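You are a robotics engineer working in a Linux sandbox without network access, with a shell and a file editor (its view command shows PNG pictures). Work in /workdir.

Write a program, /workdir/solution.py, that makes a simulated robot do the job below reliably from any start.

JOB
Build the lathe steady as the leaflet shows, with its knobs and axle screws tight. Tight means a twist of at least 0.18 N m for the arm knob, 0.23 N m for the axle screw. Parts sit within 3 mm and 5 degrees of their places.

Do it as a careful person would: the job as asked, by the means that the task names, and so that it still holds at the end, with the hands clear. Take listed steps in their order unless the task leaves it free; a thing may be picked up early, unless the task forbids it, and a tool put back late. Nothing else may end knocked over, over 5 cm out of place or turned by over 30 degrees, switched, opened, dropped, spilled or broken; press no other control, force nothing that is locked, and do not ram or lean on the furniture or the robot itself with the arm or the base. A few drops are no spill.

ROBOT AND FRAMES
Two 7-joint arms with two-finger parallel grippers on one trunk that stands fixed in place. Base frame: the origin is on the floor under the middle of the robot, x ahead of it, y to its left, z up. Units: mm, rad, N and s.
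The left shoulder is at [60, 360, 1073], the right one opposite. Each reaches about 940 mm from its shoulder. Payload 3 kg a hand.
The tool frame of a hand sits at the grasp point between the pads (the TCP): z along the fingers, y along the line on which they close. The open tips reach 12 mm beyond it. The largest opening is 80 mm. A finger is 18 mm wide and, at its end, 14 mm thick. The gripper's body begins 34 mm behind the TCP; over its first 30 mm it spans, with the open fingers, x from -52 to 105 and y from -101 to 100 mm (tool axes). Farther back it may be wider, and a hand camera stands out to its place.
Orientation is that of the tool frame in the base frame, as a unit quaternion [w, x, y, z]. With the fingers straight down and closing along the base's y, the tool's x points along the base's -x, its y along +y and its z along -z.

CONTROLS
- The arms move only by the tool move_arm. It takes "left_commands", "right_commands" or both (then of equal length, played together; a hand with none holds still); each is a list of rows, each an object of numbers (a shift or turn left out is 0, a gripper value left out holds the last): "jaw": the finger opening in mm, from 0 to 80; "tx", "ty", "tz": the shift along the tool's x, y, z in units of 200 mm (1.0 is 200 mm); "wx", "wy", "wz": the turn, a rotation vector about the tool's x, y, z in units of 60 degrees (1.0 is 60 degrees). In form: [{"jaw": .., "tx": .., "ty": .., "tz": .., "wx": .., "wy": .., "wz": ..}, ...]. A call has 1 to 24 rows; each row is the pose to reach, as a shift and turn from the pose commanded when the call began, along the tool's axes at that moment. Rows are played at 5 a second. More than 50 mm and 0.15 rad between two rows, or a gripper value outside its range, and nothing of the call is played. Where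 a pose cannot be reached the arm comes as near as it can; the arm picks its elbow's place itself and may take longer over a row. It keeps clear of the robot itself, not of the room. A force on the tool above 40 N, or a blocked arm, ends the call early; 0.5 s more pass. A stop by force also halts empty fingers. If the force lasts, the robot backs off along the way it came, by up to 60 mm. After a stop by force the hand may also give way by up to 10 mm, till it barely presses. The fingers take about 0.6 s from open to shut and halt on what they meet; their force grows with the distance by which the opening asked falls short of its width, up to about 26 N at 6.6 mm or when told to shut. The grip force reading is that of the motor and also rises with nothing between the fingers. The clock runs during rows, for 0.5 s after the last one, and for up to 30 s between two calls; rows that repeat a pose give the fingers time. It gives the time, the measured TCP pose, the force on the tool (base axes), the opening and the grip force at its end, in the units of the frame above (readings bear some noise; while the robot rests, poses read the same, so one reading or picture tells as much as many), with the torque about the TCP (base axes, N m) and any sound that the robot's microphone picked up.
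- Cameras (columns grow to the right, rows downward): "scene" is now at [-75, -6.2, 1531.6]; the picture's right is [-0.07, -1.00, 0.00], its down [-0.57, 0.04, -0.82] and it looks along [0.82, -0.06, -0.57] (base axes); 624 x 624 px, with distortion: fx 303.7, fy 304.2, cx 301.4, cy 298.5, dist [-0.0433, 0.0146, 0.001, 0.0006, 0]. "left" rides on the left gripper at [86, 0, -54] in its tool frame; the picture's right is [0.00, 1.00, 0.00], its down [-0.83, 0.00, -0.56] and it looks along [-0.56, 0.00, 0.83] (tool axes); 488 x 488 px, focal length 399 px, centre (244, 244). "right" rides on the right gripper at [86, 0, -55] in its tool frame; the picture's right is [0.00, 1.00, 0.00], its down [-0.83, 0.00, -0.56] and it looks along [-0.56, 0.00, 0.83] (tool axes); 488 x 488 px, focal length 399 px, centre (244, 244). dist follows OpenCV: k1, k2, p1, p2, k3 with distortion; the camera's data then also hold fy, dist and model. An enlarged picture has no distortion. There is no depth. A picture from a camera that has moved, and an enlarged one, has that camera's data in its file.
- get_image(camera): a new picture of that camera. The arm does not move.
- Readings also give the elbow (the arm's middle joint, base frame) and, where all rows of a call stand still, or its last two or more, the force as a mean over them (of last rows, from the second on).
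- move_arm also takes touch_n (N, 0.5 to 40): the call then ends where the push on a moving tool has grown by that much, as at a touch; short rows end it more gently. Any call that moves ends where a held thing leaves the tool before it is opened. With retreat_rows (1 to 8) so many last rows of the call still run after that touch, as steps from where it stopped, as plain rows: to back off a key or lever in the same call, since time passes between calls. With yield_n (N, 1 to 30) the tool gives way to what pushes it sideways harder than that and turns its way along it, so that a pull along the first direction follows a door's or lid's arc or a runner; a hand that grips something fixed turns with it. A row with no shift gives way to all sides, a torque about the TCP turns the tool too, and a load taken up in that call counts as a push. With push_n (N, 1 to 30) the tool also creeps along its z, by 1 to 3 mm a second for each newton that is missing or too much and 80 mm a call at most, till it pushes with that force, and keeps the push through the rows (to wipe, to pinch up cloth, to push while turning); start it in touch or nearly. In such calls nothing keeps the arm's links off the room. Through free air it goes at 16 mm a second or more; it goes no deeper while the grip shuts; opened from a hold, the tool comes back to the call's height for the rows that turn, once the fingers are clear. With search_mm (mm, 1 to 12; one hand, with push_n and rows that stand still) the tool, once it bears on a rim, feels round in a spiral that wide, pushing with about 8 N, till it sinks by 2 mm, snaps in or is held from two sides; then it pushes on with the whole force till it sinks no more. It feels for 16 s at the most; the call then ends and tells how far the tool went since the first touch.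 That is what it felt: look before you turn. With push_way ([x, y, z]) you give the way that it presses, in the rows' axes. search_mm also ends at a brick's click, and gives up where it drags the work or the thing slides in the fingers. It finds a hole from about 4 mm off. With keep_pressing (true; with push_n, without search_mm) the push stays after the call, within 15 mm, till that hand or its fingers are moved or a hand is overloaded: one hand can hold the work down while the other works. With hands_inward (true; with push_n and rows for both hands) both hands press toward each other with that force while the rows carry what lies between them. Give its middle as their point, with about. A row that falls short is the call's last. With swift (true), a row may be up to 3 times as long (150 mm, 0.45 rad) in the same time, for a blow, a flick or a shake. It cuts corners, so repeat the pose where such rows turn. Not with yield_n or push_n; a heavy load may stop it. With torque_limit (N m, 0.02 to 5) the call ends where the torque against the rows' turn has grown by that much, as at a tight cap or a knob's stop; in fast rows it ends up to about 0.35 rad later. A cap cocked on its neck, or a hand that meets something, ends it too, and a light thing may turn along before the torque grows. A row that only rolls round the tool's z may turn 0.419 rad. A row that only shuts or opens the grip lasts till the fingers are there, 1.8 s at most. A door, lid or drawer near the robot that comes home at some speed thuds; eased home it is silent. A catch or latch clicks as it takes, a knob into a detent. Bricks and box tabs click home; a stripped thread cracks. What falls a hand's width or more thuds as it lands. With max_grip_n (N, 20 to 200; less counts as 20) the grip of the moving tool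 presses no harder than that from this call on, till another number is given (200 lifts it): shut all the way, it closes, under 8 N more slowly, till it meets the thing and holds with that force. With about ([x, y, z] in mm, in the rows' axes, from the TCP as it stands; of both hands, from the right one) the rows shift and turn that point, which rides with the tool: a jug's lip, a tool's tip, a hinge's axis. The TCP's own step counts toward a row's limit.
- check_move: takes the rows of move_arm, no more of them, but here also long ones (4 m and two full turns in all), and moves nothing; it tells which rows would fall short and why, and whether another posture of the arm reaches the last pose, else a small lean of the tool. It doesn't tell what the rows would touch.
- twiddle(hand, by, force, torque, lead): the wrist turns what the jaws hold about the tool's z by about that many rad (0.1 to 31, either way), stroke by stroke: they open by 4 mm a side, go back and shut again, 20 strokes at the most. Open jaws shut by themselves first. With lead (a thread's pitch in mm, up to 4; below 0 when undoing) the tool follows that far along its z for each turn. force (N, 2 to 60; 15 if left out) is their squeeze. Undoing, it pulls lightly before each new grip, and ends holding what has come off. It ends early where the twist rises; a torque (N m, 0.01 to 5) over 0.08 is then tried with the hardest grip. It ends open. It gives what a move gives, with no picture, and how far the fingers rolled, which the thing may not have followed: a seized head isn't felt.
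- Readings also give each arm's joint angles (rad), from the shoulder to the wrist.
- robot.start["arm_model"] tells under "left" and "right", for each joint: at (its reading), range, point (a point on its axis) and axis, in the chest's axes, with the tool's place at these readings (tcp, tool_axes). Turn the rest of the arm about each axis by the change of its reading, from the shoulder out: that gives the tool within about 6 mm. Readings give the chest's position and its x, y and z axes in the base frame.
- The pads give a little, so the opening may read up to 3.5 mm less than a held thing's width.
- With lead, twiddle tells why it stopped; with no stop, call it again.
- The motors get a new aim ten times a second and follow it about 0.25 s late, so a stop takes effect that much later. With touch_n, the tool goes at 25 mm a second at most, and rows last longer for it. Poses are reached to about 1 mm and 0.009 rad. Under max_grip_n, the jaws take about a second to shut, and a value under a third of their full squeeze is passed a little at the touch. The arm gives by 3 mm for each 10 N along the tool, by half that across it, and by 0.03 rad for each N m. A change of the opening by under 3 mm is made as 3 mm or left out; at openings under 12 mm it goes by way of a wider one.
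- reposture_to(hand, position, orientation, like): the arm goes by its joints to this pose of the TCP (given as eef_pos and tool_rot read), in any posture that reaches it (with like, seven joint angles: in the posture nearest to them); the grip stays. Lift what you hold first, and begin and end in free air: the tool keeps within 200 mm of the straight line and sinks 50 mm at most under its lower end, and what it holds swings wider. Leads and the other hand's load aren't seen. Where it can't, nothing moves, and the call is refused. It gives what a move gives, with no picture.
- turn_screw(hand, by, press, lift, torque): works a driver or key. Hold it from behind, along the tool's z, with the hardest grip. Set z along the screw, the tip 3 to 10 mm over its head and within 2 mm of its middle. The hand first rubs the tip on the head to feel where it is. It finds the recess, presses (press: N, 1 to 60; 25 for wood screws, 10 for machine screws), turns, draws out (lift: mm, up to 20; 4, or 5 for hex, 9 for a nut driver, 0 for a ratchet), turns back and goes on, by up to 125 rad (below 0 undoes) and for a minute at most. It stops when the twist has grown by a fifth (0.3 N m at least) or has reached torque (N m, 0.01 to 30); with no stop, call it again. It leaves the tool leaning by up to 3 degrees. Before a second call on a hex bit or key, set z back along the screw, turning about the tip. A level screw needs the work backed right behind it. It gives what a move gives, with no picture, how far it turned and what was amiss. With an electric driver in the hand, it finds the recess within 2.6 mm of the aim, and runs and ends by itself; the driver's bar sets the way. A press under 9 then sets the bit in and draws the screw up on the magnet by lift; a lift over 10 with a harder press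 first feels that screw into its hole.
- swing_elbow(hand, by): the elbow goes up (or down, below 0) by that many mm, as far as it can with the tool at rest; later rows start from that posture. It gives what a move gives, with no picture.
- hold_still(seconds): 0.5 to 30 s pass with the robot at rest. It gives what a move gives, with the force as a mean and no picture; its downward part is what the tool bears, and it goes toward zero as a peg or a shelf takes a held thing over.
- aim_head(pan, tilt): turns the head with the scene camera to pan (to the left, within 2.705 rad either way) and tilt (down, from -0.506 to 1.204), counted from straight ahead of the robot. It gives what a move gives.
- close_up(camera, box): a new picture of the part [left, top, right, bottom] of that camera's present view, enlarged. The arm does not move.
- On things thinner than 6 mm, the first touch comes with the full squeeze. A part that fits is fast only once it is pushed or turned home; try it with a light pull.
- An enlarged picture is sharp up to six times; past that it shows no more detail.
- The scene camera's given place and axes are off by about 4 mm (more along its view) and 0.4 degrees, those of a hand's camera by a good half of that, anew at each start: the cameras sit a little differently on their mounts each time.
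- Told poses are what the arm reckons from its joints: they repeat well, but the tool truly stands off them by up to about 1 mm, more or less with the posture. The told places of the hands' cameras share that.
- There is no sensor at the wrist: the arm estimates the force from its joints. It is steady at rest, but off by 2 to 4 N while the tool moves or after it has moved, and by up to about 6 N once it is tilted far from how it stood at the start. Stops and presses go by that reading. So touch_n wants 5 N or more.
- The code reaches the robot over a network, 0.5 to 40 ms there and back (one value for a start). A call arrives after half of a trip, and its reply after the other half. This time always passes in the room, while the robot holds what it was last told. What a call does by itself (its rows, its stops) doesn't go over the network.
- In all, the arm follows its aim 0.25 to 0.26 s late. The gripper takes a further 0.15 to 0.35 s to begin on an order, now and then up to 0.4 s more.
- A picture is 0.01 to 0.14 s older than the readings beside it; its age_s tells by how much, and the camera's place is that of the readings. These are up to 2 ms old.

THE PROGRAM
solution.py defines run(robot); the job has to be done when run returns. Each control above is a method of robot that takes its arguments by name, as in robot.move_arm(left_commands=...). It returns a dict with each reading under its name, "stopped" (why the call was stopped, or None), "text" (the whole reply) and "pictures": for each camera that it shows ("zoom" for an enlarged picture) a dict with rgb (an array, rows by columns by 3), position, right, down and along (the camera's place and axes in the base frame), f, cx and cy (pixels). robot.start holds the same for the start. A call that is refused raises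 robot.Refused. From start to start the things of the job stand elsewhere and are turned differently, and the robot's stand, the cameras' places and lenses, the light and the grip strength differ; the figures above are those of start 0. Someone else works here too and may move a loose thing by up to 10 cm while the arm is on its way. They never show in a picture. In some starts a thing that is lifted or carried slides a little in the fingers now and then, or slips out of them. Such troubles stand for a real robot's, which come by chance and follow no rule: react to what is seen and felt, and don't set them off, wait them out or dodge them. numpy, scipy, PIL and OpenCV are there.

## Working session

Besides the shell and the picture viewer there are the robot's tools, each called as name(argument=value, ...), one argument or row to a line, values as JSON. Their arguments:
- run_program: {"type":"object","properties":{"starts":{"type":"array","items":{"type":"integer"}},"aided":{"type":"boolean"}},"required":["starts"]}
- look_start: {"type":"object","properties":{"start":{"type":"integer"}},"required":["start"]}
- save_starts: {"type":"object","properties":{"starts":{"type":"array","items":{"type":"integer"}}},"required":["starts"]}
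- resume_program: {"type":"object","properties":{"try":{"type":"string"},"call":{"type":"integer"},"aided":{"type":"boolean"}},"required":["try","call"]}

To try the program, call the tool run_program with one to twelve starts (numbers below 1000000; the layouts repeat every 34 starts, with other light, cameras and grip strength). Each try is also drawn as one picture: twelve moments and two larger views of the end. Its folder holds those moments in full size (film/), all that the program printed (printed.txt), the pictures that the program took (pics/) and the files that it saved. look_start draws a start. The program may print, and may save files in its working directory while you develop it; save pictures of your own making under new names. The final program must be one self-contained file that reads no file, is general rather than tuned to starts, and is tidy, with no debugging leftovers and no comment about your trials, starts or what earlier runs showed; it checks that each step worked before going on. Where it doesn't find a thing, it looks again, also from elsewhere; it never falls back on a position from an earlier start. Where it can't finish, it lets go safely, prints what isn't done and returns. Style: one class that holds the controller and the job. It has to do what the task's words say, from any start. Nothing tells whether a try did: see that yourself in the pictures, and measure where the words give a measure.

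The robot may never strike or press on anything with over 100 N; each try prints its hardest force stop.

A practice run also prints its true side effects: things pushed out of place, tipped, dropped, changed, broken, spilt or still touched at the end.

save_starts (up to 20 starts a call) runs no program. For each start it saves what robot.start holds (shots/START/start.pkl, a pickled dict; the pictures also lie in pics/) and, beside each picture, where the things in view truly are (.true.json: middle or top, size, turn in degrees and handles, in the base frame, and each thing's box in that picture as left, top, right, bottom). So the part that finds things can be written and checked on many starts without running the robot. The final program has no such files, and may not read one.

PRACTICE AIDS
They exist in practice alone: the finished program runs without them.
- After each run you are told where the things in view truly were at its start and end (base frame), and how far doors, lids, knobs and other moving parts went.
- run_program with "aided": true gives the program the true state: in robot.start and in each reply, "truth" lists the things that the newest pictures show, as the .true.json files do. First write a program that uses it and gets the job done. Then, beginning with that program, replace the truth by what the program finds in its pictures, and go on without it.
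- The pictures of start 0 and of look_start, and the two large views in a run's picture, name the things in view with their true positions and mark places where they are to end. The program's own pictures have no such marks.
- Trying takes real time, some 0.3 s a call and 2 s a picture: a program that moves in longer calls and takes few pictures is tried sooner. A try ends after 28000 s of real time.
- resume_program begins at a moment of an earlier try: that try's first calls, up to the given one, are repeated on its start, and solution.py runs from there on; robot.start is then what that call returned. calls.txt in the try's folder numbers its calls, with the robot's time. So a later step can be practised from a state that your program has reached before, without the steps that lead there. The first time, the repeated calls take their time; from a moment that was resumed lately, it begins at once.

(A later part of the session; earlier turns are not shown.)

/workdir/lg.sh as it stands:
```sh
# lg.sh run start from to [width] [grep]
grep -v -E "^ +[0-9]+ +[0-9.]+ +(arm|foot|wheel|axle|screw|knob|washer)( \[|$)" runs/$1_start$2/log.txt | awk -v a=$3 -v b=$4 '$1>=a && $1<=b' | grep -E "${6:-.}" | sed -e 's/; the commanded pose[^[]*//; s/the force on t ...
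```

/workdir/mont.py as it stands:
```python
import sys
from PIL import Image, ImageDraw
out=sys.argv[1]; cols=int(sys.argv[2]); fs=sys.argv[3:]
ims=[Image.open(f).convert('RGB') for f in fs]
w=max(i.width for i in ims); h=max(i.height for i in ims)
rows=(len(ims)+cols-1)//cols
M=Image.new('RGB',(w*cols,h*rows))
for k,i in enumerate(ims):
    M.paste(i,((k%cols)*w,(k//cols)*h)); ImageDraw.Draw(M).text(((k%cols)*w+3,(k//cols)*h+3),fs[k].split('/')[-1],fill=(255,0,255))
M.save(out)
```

run_program(
  starts=[1,3,5,18],
  aided=true,
)

```text
start 1: the program ran to its end; ended at 984 s after 477 calls; force stops 1, the hardest at 40 N; side effects: none; picture: runs/026_start1/film.png
truly, at the start (base frame, mm): steady ring middle [755.0, -50.0, 772.0], turned -90.0 degrees; steady foot middle [710.0, 378.0, 755.0], turned 11.0 degrees; slotted arm middle [635.0, 275.0, 755.0], turned -90.0 degrees; clamp washer middle [759.0, 165.0, 753.0], turned 8.0 degrees; brass axle middle [666.0, -480.0, 755.0], turned -147.0 degrees; steady wheel middle [635.0, -272.0, 758.0], turned -90.0 degrees; slotted arm middle [695.0, 275.0, 755.0], turned -90.0 degrees; clamp washer middle [842.0, 168.0, 753.0], turned 168.0 degrees; brass axle middle [747.0, -384.0, 764.0], turned 92.0 degrees; steady wheel middle [750.0, -501.0, 749.0], turned -83.0 degrees; slotted arm middle [755.0, 275.0, 755.0], turned -90.0 degrees; clamp washer middle [602.0, 87.0, 753.0], turned 57.0 degrees; brass axle middle [678.0, -304.0, 757.0], turned 0.0 degrees; steady wheel middle [919.0, -468.0, 749.0], turned 79.0 degrees; arm knob middle [872.0, 277.0, 760.0], turned -20.0 degrees; axle screw middle [798.0, -371.0, 755.0], turned -63.0 degrees
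truly, at the end (base frame, mm): steady ring middle [753.0, -54.0, 772.0], turned -91.0 degrees; steady foot middle [710.0, 378.0, 755.0], turned 11.0 degrees; slotted arm middle [752.0, -152.0, 773.0], turned -91.0 degrees; clamp washer middle [759.0, 165.0, 753.0], turned 8.0 degrees; steady wheel middle [635.0, -272.0, 758.0], turned -90.0 degrees; slotted arm middle [695.0, 275.0, 755.0], turned -90.0 degrees; clamp washer middle [842.0, 168.0, 753.0], turned 168.0 degrees; brass axle middle [747.0, -384.0, 764.0], turned 92.0 degrees; steady wheel middle [754.0, -107.0, 793.0], turned -49.0 degrees; slotted arm middle [755.0, 275.0, 755.0], turned -90.0 degrees; clamp washer middle [752.0, -170.0, 783.0], turned 45.0 degrees; brass axle middle [678.0, -304.0, 757.0], turned 0.0 degrees; steady wheel middle [919.0, -468.0, 749.0], turned 79.0 degrees; arm knob middle [872.0, 277.0, 760.0], turned -20.0 degrees; axle screw middle [799.0, -371.0, 755.0], turned -63.0 degrees; arm knob middle [847.0, 218.0, 760.0], turned 43.0 degrees
Setback: the screw would not go on its seat
Not done: foot 1 is not mounted; arm 2 is not mounted; arm 3 is not mounted; washer 2 is not mounted; washer 3 is not mounted; knob 2 is not mounted; knob 3 is not mounted; axle 2 is not mounted; axle 3 is not mounted; wheel 2 is not mounted; wheel 3 is not mounted; screw 2 is not mounted; screw 3 is not mounted

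start 3: the program ran to its end; ended at 1229 s after 464 calls; force stops 0; side effects: none; picture: runs/026_start3/film.png
truly, at the start (base frame, mm): steady ring middle [755.0, -50.0, 772.0], turned -90.0 degrees; steady foot middle [815.0, 275.0, 764.0], turned -90.0 degrees; slotted arm middle [613.0, 333.0, 755.0], turned 103.0 degrees; clamp washer middle [606.0, 152.0, 753.0], turned -148.0 degrees; brass axle middle [803.0, -320.0, 764.0], turned -52.0 degrees; steady wheel middle [591.0, -293.0, 755.0], turned 111.0 degrees; slotted arm middle [695.0, 275.0, 755.0], turned -90.0 degrees; clamp washer middle [732.0, 125.0, 753.0], turned -53.0 degrees; brass axle middle [673.0, -479.0, 748.0], turned 0.0 degrees; steady wheel middle [705.0, -272.0, 758.0], turned -90.0 degrees; slotted arm middle [755.0, 275.0, 755.0], turned -90.0 degrees; clamp washer middle [881.0, 117.0, 753.0], turned 55.0 degrees; brass axle middle [824.0, -372.0, 764.0], turned 75.0 degrees; steady wheel middle [819.0, -498.0, 749.0], turned -30.0 degrees; arm knob middle [862.0, 313.0, 760.0], turned 35.0 degrees; axle screw middle [613.0, -504.0, 746.0], turned -142.0 degrees
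truly, at the end (base frame, mm): steady ring middle [755.0, -50.0, 772.0], turned -92.0 degrees; steady foot middle [815.0, 275.0, 764.0], turned -90.0 degrees; slotted arm middle [753.0, -150.0, 773.0], turned -92.0 degrees; clamp washer middle [752.0, -166.0, 783.0], turned -173.0 degrees; steady wheel middle [590.0, -292.0, 754.0], turned 111.0 degrees; slotted arm middle [695.0, 275.0, 755.0], turned -90.0 degrees; clamp washer middle [732.0, 125.0, 753.0], turned -53.0 degrees; brass axle middle [673.0, -479.0, 748.0], turned 0.0 degrees; steady wheel middle [755.0, -105.0, 793.0], turned -71.0 degrees; slotted arm middle [755.0, 275.0, 755.0], turned -90.0 degrees; clamp washer middle [881.0, 117.0, 753.0], turned 55.0 degrees; brass axle middle [824.0, -372.0, 764.0], turned 75.0 degrees; steady wheel middle [819.0, -498.0, 749.0], turned -30.0 degrees; arm knob middle [862.0, 313.0, 760.0], turned 35.0 degrees; arm knob middle [752.0, -166.0, 799.0], turned -58.0 degrees; axle screw middle [810.0, -282.0, 755.0], turned 32.0 degrees
Setback: the key has swung in the fingers
Not done: foot 1 is not mounted; arm 2 is not mounted; arm 3 is not mounted; washer 2 is not mounted; washer 3 is not mounted; knob 2 is not mounted; knob 3 is not mounted; axle 2 is not mounted; axle 3 is not mounted; wheel 2 is not mounted; wheel 3 is not mounted; screw 2 is not mounted; screw 3 is not mounted

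start 5: the program ran to its end; ended at 821 s after 382 calls; force stops 0; side effects: none; picture: runs/026_start5/film.png
truly, at the start (base frame, mm): steady ring middle [762.0, -55.0, 772.0], turned -90.0 degrees; steady foot middle [822.0, 270.0, 764.0], turned -90.0 degrees; slotted arm middle [651.0, 229.0, 755.0], turned -97.0 degrees; clamp washer middle [712.0, 113.0, 753.0], turned 44.0 degrees; brass axle middle [745.0, -314.0, 764.0], turned 27.0 degrees; steady wheel middle [641.0, -277.0, 758.0], turned -90.0 degrees; slotted arm middle [702.0, 270.0, 755.0], turned -90.0 degrees; clamp washer middle [594.0, 104.0, 744.0], turned 13.0 degrees; brass axle middle [608.0, -465.0, 755.0], turned 117.0 degrees; steady wheel middle [599.0, -410.0, 755.0], turned -109.0 degrees; slotted arm middle [689.0, 390.0, 746.0], turned 180.0 degrees; clamp washer middle [789.0, 134.0, 753.0], turned -53.0 degrees; brass axle middle [831.0, -397.0, 764.0], turned 134.0 degrees; steady wheel middle [786.0, -462.0, 756.0], turned 21.0 degrees; arm knob middle [775.0, 240.0, 760.0], turned 167.0 degrees; axle screw middle [837.0, -270.0, 755.0], turned 15.0 degrees
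truly, at the end (base frame, mm): steady ring middle [762.0, -58.0, 772.0], turned -90.0 degrees; steady foot middle [822.0, 270.0, 764.0], turned -90.0 degrees; slotted arm middle [762.0, -157.0, 773.0], turned -90.0 degrees; clamp washer middle [712.0, 113.0, 753.0], turned 44.0 degrees; steady wheel middle [641.0, -277.0, 758.0], turned -90.0 degrees; slotted arm middle [702.0, 270.0, 755.0], turned -90.0 degrees; clamp washer middle [761.0, -175.0, 783.0], turned 52.0 degrees; brass axle middle [608.0, -465.0, 755.0], turned 117.0 degrees; steady wheel middle [598.0, -410.0, 755.0], turned -108.0 degrees; slotted arm middle [689.0, 390.0, 746.0], turned 180.0 degrees; clamp washer middle [789.0, 134.0, 753.0], turned -53.0 degrees; brass axle middle [831.0, -397.0, 764.0], turned 134.0 degrees; steady wheel middle [763.0, -112.0, 793.0], turned 157.0 degrees; arm knob middle [761.0, -175.0, 799.0], turned 62.0 degrees; axle screw middle [836.0, -270.0, 755.0], turned 15.0 degrees; arm knob middle [845.0, 395.0, 751.0], turned 152.0 degrees
Not done: foot 1 is not mounted; arm 2 is not mounted; arm 3 is not mounted; washer 2 is not mounted; washer 3 is not mounted; knob 2 is not mounted; knob 3 is not mounted; axle 2 is not mounted; axle 3 is not mounted; wheel 2 is not mounted; wheel 3 is not mounted; screw 2 is not mounted; screw 3 is not mounted

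start 18: the program ran to its end; ended at 829 s after 346 calls; force stops 0; side effects: none; picture: runs/026_start18/film.png
truly, at the start (base frame, mm): steady ring middle [755.0, -50.0, 772.0], turned -90.0 degrees; steady foot middle [852.0, 205.0, 764.0], turned 98.0 degrees; slotted arm middle [619.0, 283.0, 755.0], turned 95.0 degrees; clamp washer middle [769.0, 118.0, 753.0], turned 150.0 degrees; brass axle middle [789.0, -362.0, 764.0], turned 114.0 degrees; steady wheel middle [813.0, -459.0, 755.0], turned 106.0 degrees; slotted arm middle [695.0, 275.0, 755.0], turned -90.0 degrees; clamp washer middle [607.0, 136.0, 753.0], turned 157.0 degrees; brass axle middle [601.0, -398.0, 764.0], turned -53.0 degrees; steady wheel middle [689.0, -273.0, 758.0], turned 162.0 degrees; slotted arm middle [755.0, 275.0, 755.0], turned -90.0 degrees; clamp washer middle [919.0, 194.0, 749.0], turned 180.0 degrees; brass axle middle [619.0, -440.0, 764.0], turned 169.0 degrees; steady wheel middle [722.0, -445.0, 758.0], turned 48.0 degrees; arm knob middle [618.0, 382.0, 751.0], turned -62.0 degrees; axle screw middle [620.0, -283.0, 755.0], turned 178.0 degrees
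truly, at the end (base frame, mm): steady ring middle [754.0, -53.0, 772.0], turned -89.0 degrees; steady foot middle [852.0, 205.0, 764.0], turned 98.0 degrees; slotted arm middle [619.0, 283.0, 755.0], turned 95.0 degrees; clamp washer middle [769.0, 118.0, 753.0], turned 150.0 degrees; steady wheel middle [813.0, -459.0, 755.0], turned 106.0 degrees; slotted arm middle [695.0, 275.0, 755.0], turned -90.0 degrees; clamp washer middle [755.0, -170.0, 783.0], turned 134.0 degrees; brass axle middle [601.0, -398.0, 764.0], turned -53.0 degrees; steady wheel middle [689.0, -273.0, 758.0], turned 162.0 degrees; slotted arm middle [755.0, -153.0, 773.0], turned -89.0 degrees; clamp washer middle [920.0, 194.0, 749.0], turned 180.0 degrees; brass axle middle [619.0, -440.0, 764.0], turned 169.0 degrees; steady wheel middle [755.0, -107.0, 793.0], turned 22.0 degrees; arm knob middle [618.0, 382.0, 751.0], turned -62.0 degrees; arm knob middle [755.0, -170.0, 799.0], turned -176.0 degrees; axle screw middle [697.0, -339.0, 763.0], turned 170.0 degrees
Not done: foot 1 is not mounted; arm 2 is not mounted; arm 3 is not mounted; washer 2 is not mounted; washer 3 is not mounted; knob 2 is not mounted; knob 3 is not mounted; axle 2 is not mounted; axle 3 is not mounted; wheel 2 is not mounted; wheel 3 is not mounted; screw 2 is not mounted; screw 3 is not mounted
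```

```bash
cd /workdir; for s in 1 3 5 18; do echo == $s; n=$(grep -m1 start_screw runs/026_start$s/log.txt | awk '{print $1}'); ./lg.sh 026 $s $n 999 200 "start_screw|shut|\* |!!|>return|undo|TANGLE|expected|see_held|END|see_seated" | sed -e "s/{'by': 60.0, 'press': 10.0, 'lift': 5.0, 'torque': 0.33}//" | cut -c1-170 | grep -v "END"; done | head -150
```

```text
== 1
 355 617.6 fit see_seated d [ 0.01 -0. 0.07] r [1.1] match 1.00/52 of 
 355 617.6 >start_screw 0
 357 622.8 fit see_seated d [-0.18 -0.25 0.37] r [-0.4] match 0.62/65 of 
 361 630.3 shut 8.5
 362 632.5 * {'push_n': 5} [ 756.9 -102. 821.5] yaw-88 lean0>53 F [-0.1, 4.0, 2.6] Tz 0.08 w 8.5 None 
 366 639.0 shut 8.5
 371 648.8 shut 8.5
 376 657.9 shut 8.5
 377 659.0 * {'torque_limit': 0.26} [ 755.7 -104.7 820. ] yaw121 lean0>117 F [0.0, -0.7, 0.0] Tz 0.21 w 8.5 row 3: the torque grew by the amount asked
 380 662.3 fit see_seated d [ 0.11 -0.27 0.17] r [0.8] match 0.67/65 of 
 387 676.9 shut 19.8
 390 684.6 fit see_held d [ 0.67 -1.39 0.25] r [ 0.7 0.1 -0. ] match 0.84/189 of 
 394 748.5 * turn_screw  [ 755.2 -105.2 916.6] yaw-78 lean0>140 F [1.0, -1.1, 0.3] Tz -0.01 w 19.8 None ['turned: 7.889']
 399 759.8 fit see_held d [ 0.49 0.51 -0.04] r [-0.3 0.1 0.1] match 0.83/189 of 
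 403 807.0 * turn_screw  [ 754.4 -106.2 910.1] yaw-48 lean0>39 F [0.7, -1.0, 0.3] Tz 0.1 w 19.8 the twist has grown ['turned: 8.622']
 408 817.5 fit see_held d [-0.43 -0.34 -0.59] r [ 0.2 -0.3 -0.2] match 0.84/187 of 
 412 834.1 * turn_screw  [ 754.5 -105.7 910. ] yaw4 lean0>47 F [0.5, -0.5, 1.8] Tz 0.15 w 19.8 the twist has grown ['turned: 0.07']
 417 842.9 fit see_held d [ 0.19 0.01 -0.09] r [-0. 0.1 0. ] match 0.84/190 of 
 421 855.8 * turn_screw  [ 754.5 -105.1 910.1] yaw56 lean0>28 F [1.8, -1.0, 1.5] Tz 0.06 w 19.8 the twist has grown ['turned: 0.0']
 426 863.2 fit see_held d [0.46 0.19 0. ] r [-0.1 0.2 -0. ] match 0.83/189 of 
 430 879.2 * turn_screw  [ 755.2 -104.7 910.1] yaw48 lean0>50 F [0.4, -2.4, 1.6] Tz 0.0 w 19.8 the twist has grown ['turned: 0.0']
 435 887.0 fit see_held d [ 0.15 -0.1 -0.05] r [ 0.1 0.1 -0. ] match 0.83/191 of 
 439 901.9 * turn_screw {'by': -1.0, 'press': 10.0, 'lift': 5.0, 'torque': 0.22} [ 752.7 -104.6 909.7] yaw126 lean0>29 F [2.2, -0.4, 0.3] Tz 0.1 w 19.8 the twist has grow
 439 901.9 undo t: 901.9 | left_eef_pos: [500.5, 419.2, 1039.9] | left_tool_rot: [-0.002, 0.004, 1.0, 0.003] | left_wrist_force: [0.6, -0.1, 0.0] | left_ft_torque: [0.0, 
 442 907.9 >return_key
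 445 916.0 fit see_held d [-0.47 -0.04 -0.34] r [ 0. -0.3 0.3] match 0.82/188 of 
 450 923.1 * {'touch_n': 7.0} [ 861.9 -342.7 867.1] yaw-89 lean3>26 F [-0.4, -1.8, 0.6] Tz 0.17 w 19.8 row 11: TOUCH
 453 926.3 fit see_held d [-0.77 -0.22 -0.03] r [ 0.1 -0.4 -0.1] match 0.84/189 of 
 463 942.5 fit see_seated d [ 0.06 -0.06 -0.02] r [-0.1] match 0.83/98 of 82 82 31 29 43 24
 467 949.8 shut 27.2
 468 960.9 * twiddle {'by': -0.8, 'torque': 0.19} [ 752.1 -170.2 806.8] yaw66 lean0>33 F [1.3, -1.6, 1.2] Tz 0.1 w 42.2 the twist at the wrist rose to the torque asked fo
 471 963.9 fit see_seated d [ 0.13 0.08 -0.41] r [2.7] match 0.82/97 of 82 82 33 39 42 23
 471 963.9 TANGLE TEST
 473 974.7 expected the right hand did not get where it was sent (out of reach)
 475 981.3 * reposture_to {'position': [500.0, -420.0, 1040.0], 'orientation': [0.0, 0.0, 1.0, 0.0], 'like': [0.01, -0.695, 0.072, 2.651, 0.049, 1.185, 0.047]} [ 499.5 -4
== 3
 258 477.7 fit see_seated d [-0.28 -0.29 0.08] r [-0.4] match 0.67/65 of 
 258 477.7 >start_screw 0
 260 479.6 fit see_seated d [-0.25 -0.19 -0.16] r [-0.9] match 0.64/63 of 
 264 486.5 shut 8.8
 265 488.7 * {'push_n': 5} [ 757.6 -106.1 821.9] yaw-96 lean0>150 F [-2.1, -1.8, 5.2] Tz 0.01 w 8.8 None 
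 269 495.9 shut 8.8
 274 507.1 shut 8.8
 279 516.1 shut 8.8
 284 524.9 shut 8.8
 288 531.1 fit see_seated d [-0.65 0.09 -0.23] r [0.6] match 0.68/63 of 
 294 540.5 shut 19.8
 297 548.2 fit see_held d [1.55 0.29 0.26] r [-0.2 0.6 0.3] match 0.81/195 of 
 301 614.3 * turn_screw  [ 760.9 -100.6 913. ] yaw35 lean1>-145 F [-1.1, 0.2, -0.5] Tz 0.07 w 19.8 the bit has found no recess ['turned: 0.0']
 306 622.5 fit see_held d [ 1.47 0.77 -0.57] r [-0.4 0.8 0. ] match 0.82/193 of 
 310 655.0 * turn_screw  [ 755.6 -105.3 907.7] yaw-77 lean0>152 F [-0.8, -0.8, 1.3] Tz 0.03 w 20.0 the bit has left its recess ['turned: 5.114']
 315 666.3 fit see_held d [ 0.39 -0.8 -0.72] r [ 0.4 0.2 -0. ] match 0.82/193 of 
 319 680.7 * turn_screw  [764.9 -99.7 910.1] yaw0 lean2>-138 F [-1.8, 1.3, 1.1] Tz 0.01 w 19.8 the bit has left its recess ['turned: 0.838']
 324 689.8 fit see_held d [ 0.47 0.34 -0.22] r [-0.2 0.3 -0.1] match 0.80/197 of 
 328 704.4 * turn_screw  [ 767.1 -100.6 910. ] yaw-2 lean2>-156 F [-0.9, -0.3, -0.1] Tz 0.09 w 19.8 the bit has left its recess ['turned: 0.646'
 333 713.5 fit see_held d [ 0.7 0.1 -0.08] r [-0.1 0.4 0. ] match 0.81/199 of 
 337 726.8 * turn_screw  [763.4 -94.9 910. ] yaw36 lean2>-115 F [-0.5, 1.9, 0.1] Tz 0.0 w 19.8 the twist has grown ['turned: 0.087']
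 342 735.1 fit see_held d [2.14 0.41 0.02] r [-0.2 1.1 -0. ] match 0.82/199 of 
 342 735.1 !! tighten_screw RuntimeError('the key has swung in the fingers')
 342 735.1 >return_key
 344 740.6 fit see_held d [-1.54 -1.73 -0.15] r [ 0.9 -0.8 -0.1] match 0.81/197 of 
 374 793.1 shut 19.6
 377 800.8 fit see_held d [ 1.13 -0.94 0.39] r [0.4 0.6 0.4] match 0.81/195 of 
 381 866.8 * turn_screw  [ 756.2 -101.4 911.3] yaw58 lean0>-9 F [0.4, 1.8, -2.6] Tz 0.01 w 19.6 the bit has found no recess ['turned: 0.0']
 386 874.3 fit see_held d [-0.05 -0.63 -0.16] r [ 0.4 -0. 0.1] match 0.82/193 of 
 390 928.2 * turn_screw  [ 757.1 -102.8 917.2] yaw-72 lean0>-171 F [-1.4, -0.3, -1.1] Tz -0.01 w 19.8 None ['turned: 0.367']
 395 939.3 fit see_held d [ 0.37 0.34 -0.05] r [-0.2 0.1 -0.1] match 0.82/194 of 
 399 995.9 * turn_screw  [ 754.6 -102.8 911.2] yaw25 lean0>-77 F [-2.1, -0.6, 0.6] Tz 0.02 w 19.8 the twist has grown ['turned: 0.07']
 404 1005.0 fit see_held d [ 0.11 0.18 -0.22] r [-0.1 0. -0.1] match 0.82/193 of 
 408 1051.9 * turn_screw  [ 754.3 -102.6 911. ] yaw18 lean0>-35 F [-1.1, 0.7, 1.2] Tz 0.03 w 19.8 the twist has grown ['turned: 0.07']
 413 1060.5 fit see_held d [0.16 0.11 0.03] r [-0.1 0.1 -0. ] match 0.82/195 of 
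 417 1108.8 * turn_screw  [ 754.9 -101.3 910.9] yaw12 lean0>-63 F [-1.3, -0.8, 0.6] Tz 0.05 w 19.8 the twist has grown ['turned: 0.087']
 422 1117.4 fit see_held d [ 0. -0.09 -0.33] r [ 0. -0.1 -0.1] match 0.83/194 of 
 426 1130.2 * turn_screw {'by': -1.0, 'press': 10.0, 'lift': 5.0, 'torque': 0.22} [ 753.6 -100.5 911. ] yaw88 lean0>-30 F [0.0, -0.2, 1.9] Tz 0.03 w 19.6 the twist has gr
 426 1130.2 undo t: 1130.2 | left_eef_pos: [500.4, 420.2, 1040.2] | left_tool_rot: [0.0, 0.002, 1.0, 0.003] | left_wrist_force: [1.3, 0.6, -1.0] | left_ft_torque: [-0.07,
 429 1136.2 >return_key
 432 1143.1 fit see_held d [-1.2 0.12 -0.18] r [-0. -0.7 0.2] match 0.81/191 of 
 436 1147.2 * {'touch_n': 7.0} [ 861.2 -344.1 897.7] yaw-89 lean4>30 F [-1.8, -0.7, -0.1] Tz 0.09 w 19.6 row 5: TOUCH
 437 1164.5 * {'push_n': 8, 'search_mm': 3, 'push_way': [0.001163065095637129, -0.008530906092941189, 0.9999629347734925]} [ 862.1 -346.1 896.1] yaw-90 lean4>28 F [-1.3, 
 440 1167.6 fit see_held d [ 1.26 -0.46 -1.76] r [ 0.3 0.7 -0.3] match 0.84/191 of 
 444 1172.3 * {'touch_n': 7.0} [ 860.5 -342.7 895.3] yaw-90 lean4>8 F [-0.7, -0.9, 0.2] Tz 0.03 w 19.8 row 7: TOUCH
 445 1177.0 * {'push_n': 8, 'search_mm': 3, 'push_way': [0.013685962125481564, -0.01310784465534194, 0.9998204233007]} [ 861.8 -342.7 856.4] yaw-90 lean3>14 F [0.2, 0.6, 
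 450 1185.7 fit see_seated d [ 0. 0.06 -0.3 ] r [0.6] match 0.77/93 of 77 76 36 28 39 16
 454 1193.4 shut 27.2
 455 1204.8 * twiddle {'by': -0.8, 'torque': 0.19} [ 752.6 -164.8 807.3] yaw61 lean0>165 F [-2.0, -0.3, 0.6] Tz -0.02 w 42.2 the twist at the wrist rose to the torque ask
 458 1208.4 fit see_seated d [ 0.04 0.16 -0.37] r [1.8] match 0.77/93 of 76 75 34 36 31 22
 458 1208.4 TANGLE TEST
 460 1219.3 expected the right hand did not get where it was sent (out of reach)
 462 1226.3 * reposture_to {'position': [500.0, -420.0, 1040.0], 'orientation': [0.0, 0.0, 1.0, 0.0], 'like': [-0.157, -0.311, 0.0, 2.4, -0.002, 1.049, -0.159]} [ 500. -4
== 5
 256 471.1 fit see_seated d [ 0. 0.03 -0.24] r [1.1] match 1.00/50 of 
 256 471.1 >start_screw 0
 258 475.9 fit see_seated d [-0.2 -0.04 0.39] r [0.9] match 0.63/65 of 
 262 482.6 shut 8.2
 263 484.6 * {'push_n': 5} [ 762.9 -108.5 821.5] yaw-75 lean0>30 F [-1.5, 3.2, 6.1] Tz -0.1 w 8.2 None 
 267 491.0 shut 8.2
 272 500.0 shut 8.2
 277 508.8 shut 8.2
 282 517.6 shut 7.5
 286 525.3 fit see_seated d [-0.22 0.11 -0.79] r [0.5] match 0.67/64 of 
 292 534.3 shut 19.7
 295 541.9 fit see_held d [-0.74 -0.24 -0.46] r [ 0.1 -0.5 -0. ] match 0.81/190 of 
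 299 616.2 * turn_screw  [ 759.4 -111.6 920. ] yaw-75 lean1>27 F [-1.3, 0.5, -0.3] Tz -0.09 w 19.7 None ['turned: 3.508']
 304 627.3 fit see_held d [-0.37 -1.12 -0.16] r [ 0.6 -0.2 0.1] match 0.81/189 of 
 308 644.9 * turn_screw  [ 761.3 -113. 910.2] yaw-36 lean1>66 F [0.6, 0.6, 0.6] Tz -0.13 w 19.7 the twist has grown ['turned: 1.257']
 313 655.0 fit see_held d [ 0.23 -0.19 -0.11] r [ 0.1 0.1 -0. ] match 0.79/192 of 
 317 669.5 * turn_screw  [ 760.9 -110.6 910. ] yaw15 lean0>-3 F [0.5, -0.9, -0.6] Tz -0.12 w 19.7 the twist has grown ['turned: 0.087']
 322 678.1 fit see_held d [0.68 0.03 0.19] r [ 0. 0.3 -0. ] match 0.81/194 of 
 326 691.8 * turn_screw  [ 760.6 -110.3 910. ] yaw8 lean1>-27 F [1.2, 1.2, 1.3] Tz -0.18 w 19.7 the twist has grown ['turned: 0.646']
 331 700.6 fit see_held d [ 0.24 0.11 -0.07] r [-0.1 0.2 0. ] match 0.81/193 of 
 335 713.6 * turn_screw  [ 762.3 -110.5 910.1] yaw59 lean0>-87 F [-0.5, 0.1, 2.0] Tz -0.23 w 19.7 the twist has grown ['turned: 0.0']
 340 721.0 fit see_held d [ 0.04 0.07 -0. ] r [-0. -0. -0.1] match 0.80/193 of 
 344 734.4 * turn_screw {'by': -1.0, 'press': 10.0, 'lift': 5.0, 'torque': 0.22} [ 762.4 -111.1 910.2] yaw77 lean0>38 F [-0.1, 1.6, 0.1] Tz -0.15 w 19.7 the twist has gro
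 344 734.4 undo t: 734.4 | left_eef_pos: [501.1, 420.6, 1039.1] | left_tool_rot: [0.0, -0.001, 1.0, -0.001] | left_wrist_force: [0.1, -0.1, -0.1] | left_ft_torque: [0.08,
 347 740.5 >return_key
 350 747.0 fit see_held d [-1.36 0.14 -0.19] r [-0.1 -0.7 0.1] match 0.83/189 of 
 354 751.7 * {'touch_n': 7.0} [ 865.5 -347.5 896.9] yaw-89 lean4>31 F [0.4, 1.4, 1.4] Tz -0.04 w 19.7 row 7: TOUCH
 355 760.0 * {'push_n': 8, 'search_mm': 3, 'push_way': [-0.014423937879189028, -0.010563628987065223, 0.9998401671060629]} [ 864.3 -349.7 868. ] yaw-89 lean5>32 F [0.5, 1
 358 763.3 fit see_held d [1.06 0.24 0.02] r [-0.1 0.6 -0. ] match 0.83/193 of 
 363 770.9 * {'touch_n': 7.0} [ 866. -347.4 863. ] yaw-89 lean4>22 F [-1.3, -1.1, -0.7] Tz -0.1 w 19.7 row 12: TOUCH
 368 779.5 fit see_seated d [ 0.05 0.2 -0.56] r [0.4] match 0.83/93 of 83 81 43 33 30 26
 372 786.8 shut 26.9
 373 798.1 * twiddle {'by': -0.8, 'torque': 0.19} [ 761.2 -174.8 806.6] yaw61 lean0>-59 F [-0.3, 1.5, 0.3] Tz -0.03 w 42.2 the twist at the wrist rose to the torque asked
 376 801.6 fit see_seated d [-0.15 -0.14 0.27] r [1.1] match 0.84/93 of 82 83 40 24 27 16
 376 801.6 TANGLE TEST
 378 812.0 expected the right hand did not get where it was sent (out of reach)
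 380 818.4 * reposture_to {'position': [500.0, -420.0, 1040.0], 'orientation': [0.0, 0.0, 1.0, 0.0], 'like': [0.038, -0.202, 0.002, 2.395, 0.0, 0.949, 0.04]} [ 500.3 -419
== 18
 237 450.2 fit see_seated d [-0.09 -0.34 -0.47] r [-0.5] match 0.62/67 of 
 237 450.2 >start_screw 0
 239 452.2 fit see_seated d [-0.06 -0.33 -0.01] r [0.9] match 0.64/66 of 
 243 459.0 shut 8.7
 244 461.2 * {'push_n': 5} [ 757.2 -107.2 821.4] yaw-95 lean0>42 F [0.5, -0.7, 3.7] Tz 0.05 w 8.7 None 
 248 468.1 shut 8.7
 253 477.3 shut 8.7
 258 486.1 shut 8.7
 263 494.8 shut 8.7
 267 500.8 fit see_seated d [-0.05 -0.03 0.06] r [2.7] match 0.62/66 of 
 273 510.2 shut 19.8
 276 517.9 fit see_held d [-1.25 0.37 -1.01] r [-0.3 -1.4 0.2] match 0.81/178 of 
 280 559.6 * turn_screw  [ 754.9 -108.1 909.9] yaw-42 lean0>17 F [1.0, -1.0, 0.4] Tz 0.08 w 19.8 the twist has grown ['turned: 5.533']
 285 569.9 fit see_held d [ 0.35 0.95 -0.06] r [-0.5 0.2 -0. ] match 0.81/182 of 
 289 628.0 * turn_screw  [ 756.1 -107. 910. ] yaw9 lean0>4 F [1.2, 0.9, 1.7] Tz -0.07 w 19.8 the twist has grown ['turned: 0.087']
 294 637.0 fit see_held d [ 0.51 0. -0.03] r [-0. 0.2 -0.1] match 0.78/182 of 
 298 698.5 * turn_screw  [ 756.5 -107.9 909.8] yaw1 lean0>39 F [2.3, 0.4, -0.5] Tz -0.06 w 19.8 the twist has grown ['turned: 0.087']
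 303 707.5 fit see_held d [ 1.03 -0.08 0. ] r [0. 0.6 0. ] match 0.79/183 of 
 307 723.4 * turn_screw  [ 757.4 -107.2 909.6] yaw-5 lean0>23 F [2.0, 1.0, 0.8] Tz -0.07 w 19.8 the twist has grown ['turned: 0.087']
 312 732.8 fit see_held d [0.98 0.06 0.08] r [-0. 0.5 -0.1] match 0.79/185 of 
 316 745.6 * turn_screw {'by': -1.0, 'press': 10.0, 'lift': 5.0, 'torque': 0.22} [ 756.2 -105.1 909.9] yaw76 lean0>-6 F [-0.1, -0.4, 1.2] Tz 0.02 w 19.8 the twist has gro
```

```bash
cd /workdir; for s in 1 3 5 18; do echo == $s; grep -E "stock" runs/026_start$s/log.txt | head -1 | cut -c1-140; awk '/>take_key/{p=1} /shut/{if(p){print; p=0}} p' runs/026_start$s/log.txt | head -5 | cut -c1-150;  awk '/>return_key/{p=1} /sight_ring|regroup/{p=0} p' runs/026_start$s/log.txt | grep -v "see_held" | sed -e "s/'push_way': [^}]*}//; s/stopped in row/row/; s/the force on the tool.*//" | cut -c1-220 | head -14; done; python3 mont.py pics/m.png 2 $(ls runs/026_start3/f04*_return_key.jpg | head -1) $(ls runs/026_start5/f0*_return_key.jpg | head -1)
```

```text
== 1
  48   70.2  stock: ring [754.8 -62.9 748.6] tilt0.0>0 yaw-90.0 key [ 865.5 -338.9  751.3] tilt2.1>-127 yaw90.3 missing {}
 380  662.3  >take_key
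 383  670.1   fit fit_key d [ 0.2  -0.15  0.12] r [-0.2 -0.4 -0.2] match 0.91/171
 383  670.1   fit fit_key d [ 0.06 -0.11  0.05] r [-0.1 -0.  -0. ] match 0.92/171
 386  675.1   lower right off [-0.43 -0.01  0.34] rot 0.2 F [0.4, -1.6, 0.3] str 707
 387  676.9   shut 19.8
 442  907.9 >return_key
 446  916.0  fit return_key d [ 0.22  0.12 -0.  ] r [-0. -0.  0.] match 0.98/87
 450  923.1  * move_arm {'touch_n': 7.0} [ 861.9 -342.7  867.1] yaw-89 lean3>26 F [-0.4, -1.8, 0.6] Tz 0.17 w 19.8 row 11 (right hand): 
 450  923.1  lower right off [-1.23 -0.79  9.41] rot 0.3 F [-0.4, -1.8, 0.6] str 705
 454  926.3  fit return_key d [0.24 0.18 0.  ] r [-0. -0. -0.] match 0.98/88
 458  933.6  lower right off [ 0.15 -0.36  0.14] rot 0.6 F [-1.7, -1.0, 0.7] str 704
 461  937.0  fit fit_key d [-0.12  0.    0.17] r [0.4 0.6 0.5] match 0.91/169
 461  937.0  fit fit_key d [ 0.13 -0.16  0.05] r [-0.1 -0.1 -0. ] match 0.91/169
== 3
  48   70.8  stock: ring [755.  -63.2 749. ] tilt0.0>0 yaw-90.0 key [ 865.7 -338.5  751.9] tilt1.9>-120 yaw90.2 missing {}
 288  531.1  >take_key
 290  533.7   fit fit_key d [ 0.26 -0.08  0.04] r [ 0.2 -0.5 -0.4] match 0.89/166
 290  533.7   fit fit_key d [ 0.07 -0.15  0.01] r [-0.1 -0.  -0. ] match 0.89/166
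 293  538.7   lower right off [-0.12 -0.09  0.33] rot 0.1 F [-0.6, -0.7, -0.5] str 706
 294  540.5   shut 19.8
 342  735.1  >return_key
 345  740.6   fit return_key d [1.3  0.26 0.  ] r [-0. -0.  0.] match 1.00/74
 349  748.1   lower right off [0.33 0.13 1.31] rot 0.5 F [-1.9, -2.4, 1.7] str 705
 352  752.0   fit fit_key d [0.55 0.09 0.26] r [ 0.4 -1.3 -0.1] match 0.89/165
 352  752.0   fit fit_key d [ 0.11 -0.08  0.13] r [-0.1 -0.1 -0. ] match 0.90/165
 429 1136.2 >return_key
 433 1143.1  fit return_key d [1.56 0.31 0.  ] r [-0. -0.  0.] match 1.00/91
 436 1147.2  * move_arm {'touch_n': 7.0} [ 861.2 -344.1  897.7] yaw-89 lean4>30 F [-1.8, -0.7, -0.1] Tz 0.09 w 19.6 row 5 (right hand): 
 436 1147.2  lower right off [-1.8  -1.95 39.35] rot 0.3 F [-1.8, -0.7, -0.1] str 702
 437 1164.5  * move_arm {'push_n': 8, 'search_mm': 3,  [ 862.1 -346.1  896.1] yaw-90 lean4>28 F [-1.3, 3.2, 5.8] Tz -0.04 w 19.8 None ['the right tool went since the first touch: [0.6, -3.1, -1.7]']
 441 1167.6  fit return_key d [1.27 0.2  0.  ] r [-0. -0.  0.] match 0.99/96
 444 1172.3  * move_arm {'touch_n': 7.0} [ 860.5 -342.7  895.3] yaw-90 lean4>8 F [-0.7, -0.9, 0.2] Tz 0.03 w 19.8 row 7 (right hand): 
 444 1172.3  lower right off [-2.31 -0.53 38.69] rot 0.7 F [-0.7, -0.9, 0.2] str 700
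 445 1177.0  * move_arm {'push_n': 8, 'search_mm': 3,  [ 861.8 -342.7  856.4] yaw-90 lean3>14 F [0.2, 0.6, -1.1] Tz 0.07 w 19.8 row 3 (right hand): it sank and bears again, or is held from two sides; the commanded pose i
== 5
  48   69.4  stock: ring [761.2 -68.1 749.4] tilt0.0>0 yaw-90.2 key [ 871.4 -343.5  751.8] tilt2.0>-129 yaw90.1 missing {}
 286  525.3  >take_key
 288  527.9   fit fit_key d [ 0.15 -0.1  -0.25] r [ 0.  -0.3 -0.1] match 0.90/165
 288  527.9   fit fit_key d [ 0.05 -0.12 -0.13] r [-0. -0.  0.] match 0.90/165
 291  533.0   lower right off [0.63 0.16 0.03] rot 0.4 F [-0.4, 0.4, 0.9] str 707
 292  534.3   shut 19.7
 347  740.5 >return_key
 351  747.0  fit return_key d [ 1.13  0.29 -0.  ] r [0. 0. 0.] match 0.99/92
 354  751.7  * move_arm {'touch_n': 7.0} [ 865.5 -347.5  896.9] yaw-89 lean4>31 F [0.4, 1.4, 1.4] Tz -0.04 w 19.7 row 7 (right hand): 
 354  751.7  lower right off [-2.4  -1.08 38.48] rot 0.2 F [0.4, 1.4, 1.4] str 705
 355  760.0  * move_arm {'push_n': 8, 'search_mm': 3,  [ 864.3 -349.7  868. ] yaw-89 lean5>32 F [0.5, 1.0, -0.1] Tz 0.11 w 19.7 row 3 (right hand): it sank and bears again, or is held from two sides; the commanded pose i
 359  763.3  fit return_key d [ 0.38 -0.09  0.  ] r [-0. -0.  0.] match 0.99/96
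 363  770.9  * move_arm {'touch_n': 7.0} [ 866.  -347.4  863. ] yaw-89 lean4>22 F [-1.3, -1.1, -0.7] Tz -0.1 w 19.7 row 12 (right hand): 
 363  770.9  lower right off [-1.13 -0.56  4.57] rot 0.4 F [-1.3, -1.1, -0.7] str 704
 366  774.3  fit fit_key d [0.63 0.11 0.03] r [ 0.5 -1.6 -0.1] match 0.91/160
 366  774.3  fit fit_key d [ 0.06 -0.09  0.  ] r [-0. -0. -0.] match 0.91/160
== 18
  48   70.2  stock: ring [755.3 -62.8 749.4] tilt0.0>0 yaw-90.0 key [ 865.2 -339.6  751.8] tilt2.3>-133 yaw89.9 missing {'screw': 1, 'knob':
 267  500.8  >take_key
 269  503.3   fit fit_key d [ 0.02  0.03 -0.2 ] r [ 0.4  0.  -0.1] match 0.88/174
 269  503.3   fit fit_key d [ 0.04 -0.1  -0.11] r [-0. -0.  0.] match 0.88/174
 272  508.4   lower right off [ 0.55 -0.89 -0.17] rot 0.3 F [2.7, 0.3, 0.3] str 707
 273  510.2   shut 19.8
 319  751.6 >return_key
 323  758.4  fit return_key d [ 0.97 -0.15  0.  ] r [-0. -0.  0.] match 0.99/89
 326  762.8  * move_arm {'touch_n': 7.0} [ 862.3 -345.9  896.6] yaw-89 lean3>52 F [2.5, 0.4, 1.8] Tz 0.01 w 19.8 row 7 (right hand): 
 326  762.8  lower right off [-0.82 -1.68 38.41] rot 0.2 F [2.5, 0.4, 1.8] str 707
 327  780.5  * move_arm {'push_n': 8, 'search_mm': 3,  [ 863.3 -345.7  856.5] yaw-90 lean2>54 F [3.0, 1.5, 1.2] Tz 0.03 w 19.8 row 3 (right hand): it sank and bears again, or is held from two sides; the commanded pose is
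 330  783.9  fit fit_key d [ 0.24 -0.72 -0.13] r [-2.1 -0.4 -0.6] match 0.91/183
 330  783.9  fit fit_key d [ 0.09  0.05 -0.04] r [ 0. -0.  0.] match 0.90/182
```

View /workdir/pics/m.png

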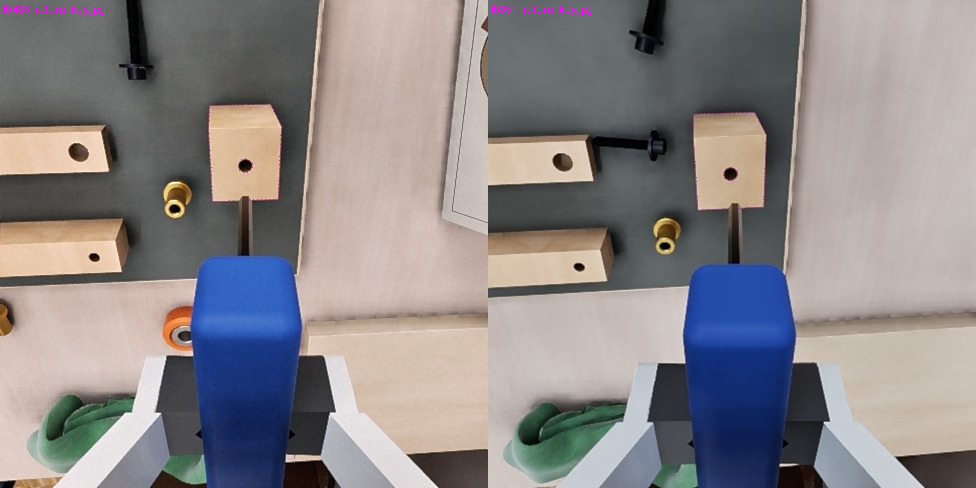

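```bash
cd /workdir; n=$(grep -m1 ">add screw" runs/026_start1/log.txt | awk '{print $1}'); ./lg.sh 026 1 $n 356 300 | grep -v -E "seat_in|TOUCH" | head -70; grep -A7 -m1 "stock" runs/026_start18/log.txt | cut -c1-200; grep -A40 "^start 18\|^18" all_truth.txt | head -3 | cut -c1-600
```

```text
 229 434.1 fit sight_ring d [ 0.58 -0.13 -0.01] r [-0.2] match 0.79/1009 of 78 78 51 48 48
 229 434.1 fit see_seated d [0.79 0.65 0.07] r [3.6] match 0.82/144 of 
 229 434.1 >add screw
 229 434.1 <plan PLAN idx None cost 10.1 | screw [ 644.5 -335.5 765.5] tilt102.8>90 yaw-89.4 m0.69 | pick right [ 644.2 -309.6 767.2] yaw90 lean30>-89 g(72, 0)[-7.4 0. 24.9] open13 | put right [ 696.5 -257. 766.1] yaw-59 lean8>120 g(72, 0)[-7.4 0. 24.9] open21 
 231 440.2 seen screw [ 645.1 -335.1 765.8] tilt103.3>88 yaw-56.9 m0.80 d [1.46 0.41 0.12]
 234 445.3 lower right off [-0.06 0.14 -0.47] rot 0.6 F [-1.4, 1.5, -0.2] str 545
 235 446.6 shut 3.5
 236 448.7 <pick True 
 238 453.9 fit see_held d [ 0.85 0.03 -1.81] r [-0. -0.9 0. ] match 0.85/44 of 
 241 458.9 lower right off [ 0.11 0.65 -0.69] rot 0.3 F [1.9, -2.1, 0.6] str 578
 243 462.4 <plan PLAN idx 0 cost 5.2 | screw [ 684.9 -236.3 751.4] tilt80.2>-59 yaw-60.6 m0.69 | pick right [ 696. -255.3 763.8] yaw120 lean17>120 g(-63, 0)[ 8.5 0. 23.8] open21 | put right [ 748.9 -100.4 817.6] yaw150 lean63>-29 g(-63, 0)[ 8.5 0. 23.8] open21 
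 246 469.0 seen screw [ 685.5 -238.1 751.4] tilt80.0>-61 yaw-80.0 m0.89 d [ 0.02 -2.15 0.06]
 249 474.1 lower right off [-0.54 -0.25 -0.31] rot 0.2 F [2.0, -2.2, 1.3] str 589
 250 475.4 shut 3.7
 251 477.6 <pick True 
 251 477.6 >mount 0
 253 481.3 fit see_held d [ 0.63 -0.02 -0.91] r [0. 0.4 0.1] match 0.95/81 of 
 254 481.3 fit sight_ring d [-1.11 0.38 -0.02] r [0.2] match 0.87/462 of 
 257 485.9 lower right off [0.23 0.21 9.71] rot 0.5 F [-3.2, 2.4, 2.3] str 606
 260 489.6 lower right off [0.6 0.42 9.91] rot 0.2 F [-2.8, 3.4, 2.8] str 607
 263 493.5 lower right off [0.16 0.51 9.81] rot 0.3 F [-2.4, 3.4, 2.8] str 605
 266 497.1 lower right off [-0.03 -0.08 10.01] rot 0.2 F [-3.1, 3.8, 1.9] str 608
 269 500.6 lower right off [-0.3 0.21 10.01] rot 0.2 F [-3.1, 3.5, 2.8] str 604
 270 501.8 <insert False 
 273 504.8 fit see_held d [-0.07 -0.01 -0.15] r [ 0. -0.3 -0. ] match 0.95/82 of 
 274 504.8 fit sight_ring d [ 0.16 0.07 -0. ] r [-0.1] match 0.87/447 of 
 277 509.6 lower right off [ 0. -0.23 9.95] rot 0.4 F [-1.4, 4.1, 1.5] str 606
 280 513.0 lower right off [0.27 0.37 9.85] rot 0.5 F [-2.6, 4.8, 3.7] str 607
 283 516.7 lower right off [-0.36 0.27 9.85] rot 0.3 F [-2.7, 3.6, 2.0] str 605
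 286 520.4 lower right off [-0.06 0.27 9.85] rot 0.2 F [-4.2, 4.1, 2.5] str 608
 289 524.2 lower right off [ 0.37 -0.13 9.75] rot 0.4 F [-2.8, 3.2, 2.3] str 604
 290 525.3 <insert False 
 293 528.4 fit see_held d [ 0.03 -0.01 -0.04] r [ 0. -0. 0.] match 0.95/82 of 
 294 528.4 fit sight_ring d [-0.2 0.19 -0.02] r [0.1] match 0.86/466 of 
 297 532.8 lower right off [-0.49 -0.31 10.01] rot 0.6 F [-3.0, 4.9, 2.8] str 606
 300 536.1 lower right off [-0.02 0.89 9.91] rot 0.2 F [-3.4, 2.3, 2.3] str 607
 303 539.7 lower right off [-0.25 -0.01 10.11] rot 0.4 F [-2.1, 2.8, 2.9] str 605
 306 543.3 lower right off [ 0.35 0.19 10.01] rot 0.6 F [-2.6, 4.4, 3.2] str 608
 309 547.1 lower right off [ 0.08 0.19 10.01] rot 0.2 F [-3.1, 2.6, 2.1] str 604
 310 548.0 <insert False 
 311 549.9 !! mount RuntimeError('the screw would not go on its seat')
 311 549.9 >regroup
 314 555.8 fit see_held d [-0.57 -0.01 -0.89] r [ 0. -1.9 0. ] match 0.94/81 of 
 317 560.8 lower right off [ 0.29 -0.18 1.61] rot 0.3 F [-0.4, -2.8, 4.6] str 586
 339 590.5 fit regroup d [1. 0.29 0. ] r [-0. 0. 0.1] match 0.81/3177
 339 590.5 stock: ring [755.9 -62.3 748.7] tilt0.0>111 yaw-89.7 key [ 865.5 -338.9 751.3] tilt2.1>-127 yaw90.3 missing {}
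 339 590.5 >add screw
 339 590.5 <plan PLAN idx 0 cost 5.2 | screw [ 685.9 -237.1 751.4] tilt80.0>-60 yaw79.5 m0.85 | pick right [ 696.7 -256.3 763.9] yaw119 lean16>119 g(-63, 0)[ 8.5 0. 23.8] open21 | put right [752. -96.4 817.6] yaw120 lean63>-59 g(-63, 0)[ 8.5 0. 23.8] open21 
 341 597.2 seen screw [ 685.7 -238.4 751.4] tilt78.5>-60 yaw74.7 m0.85 d [-0.19 -1.16 0.52]
 344 602.2 lower right off [-0.25 0.03 -0.43] rot 0.2 F [1.0, -1.7, 0.0] str 588
 345 603.5 shut 3.5
 346 605.6 <pick True 
 346 605.6 >mount 0
 348 609.0 fit see_held d [ 0.55 0.02 -0.37] r [-0. 0.2 -0.1] match 0.84/81 of 
 349 609.0 fit sight_ring d [-0.51 -0.39 -0.02] r [-0.1] match 0.83/388 of 
 352 614.2 lower right off [ 0.25 -0.02 -0.65] rot 0.4 F [-3.4, 5.5, 0.9] str 671
 352 614.2 <insert True 
 355 617.6 fit sight_ring d [ 0.48 -0.03 -0.01] r [-0.] match 0.70/442 of 69 69 61 70 54
 355 617.6 fit see_seated d [ 0.01 -0. 0.07] r [1.1] match 1.00/52 of 
 355 617.6 >start_screw 0
  48   70.2  stock: ring [755.3 -62.8 749.4] tilt0.0>0 yaw-90.0 key [ 865.2 -339.6  751.8] tilt2.3>-133 yaw89.9 missing {'screw': 1, 'knob': 1}
  48   70.2      arm [694 275 755] t0 m1.00; [755 275 755] t0 m0.98; [617 283 757] t8 m0.85;
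  48   70.2      foot [851 205 764] t0 m0.98;
  48   70.2      wheel [ 689 -272  758] t0 m0.95; [ 723 -445  758] t0 m0.89; [ 813 -459  756] t25 m0.88;
  48   70.2      axle [ 601 -398  764] t0 m0.83; [ 789 -362  764] t0 m0.77; [ 620 -440  764] t0 m0.69;
  48   70.2      screw [ 620 -283  756] t79 m0.83; [ 816 -267  756] t80 m0.74;
  48   70.2      knob [618 382 751] t0 m0.86; [638 191 760] t0 m0.74;
  48   70.2      washer [768 118 754] t0 m0.99; [606 136 754] t0 m0.93; [918 193 750] t26 m0.92;
```

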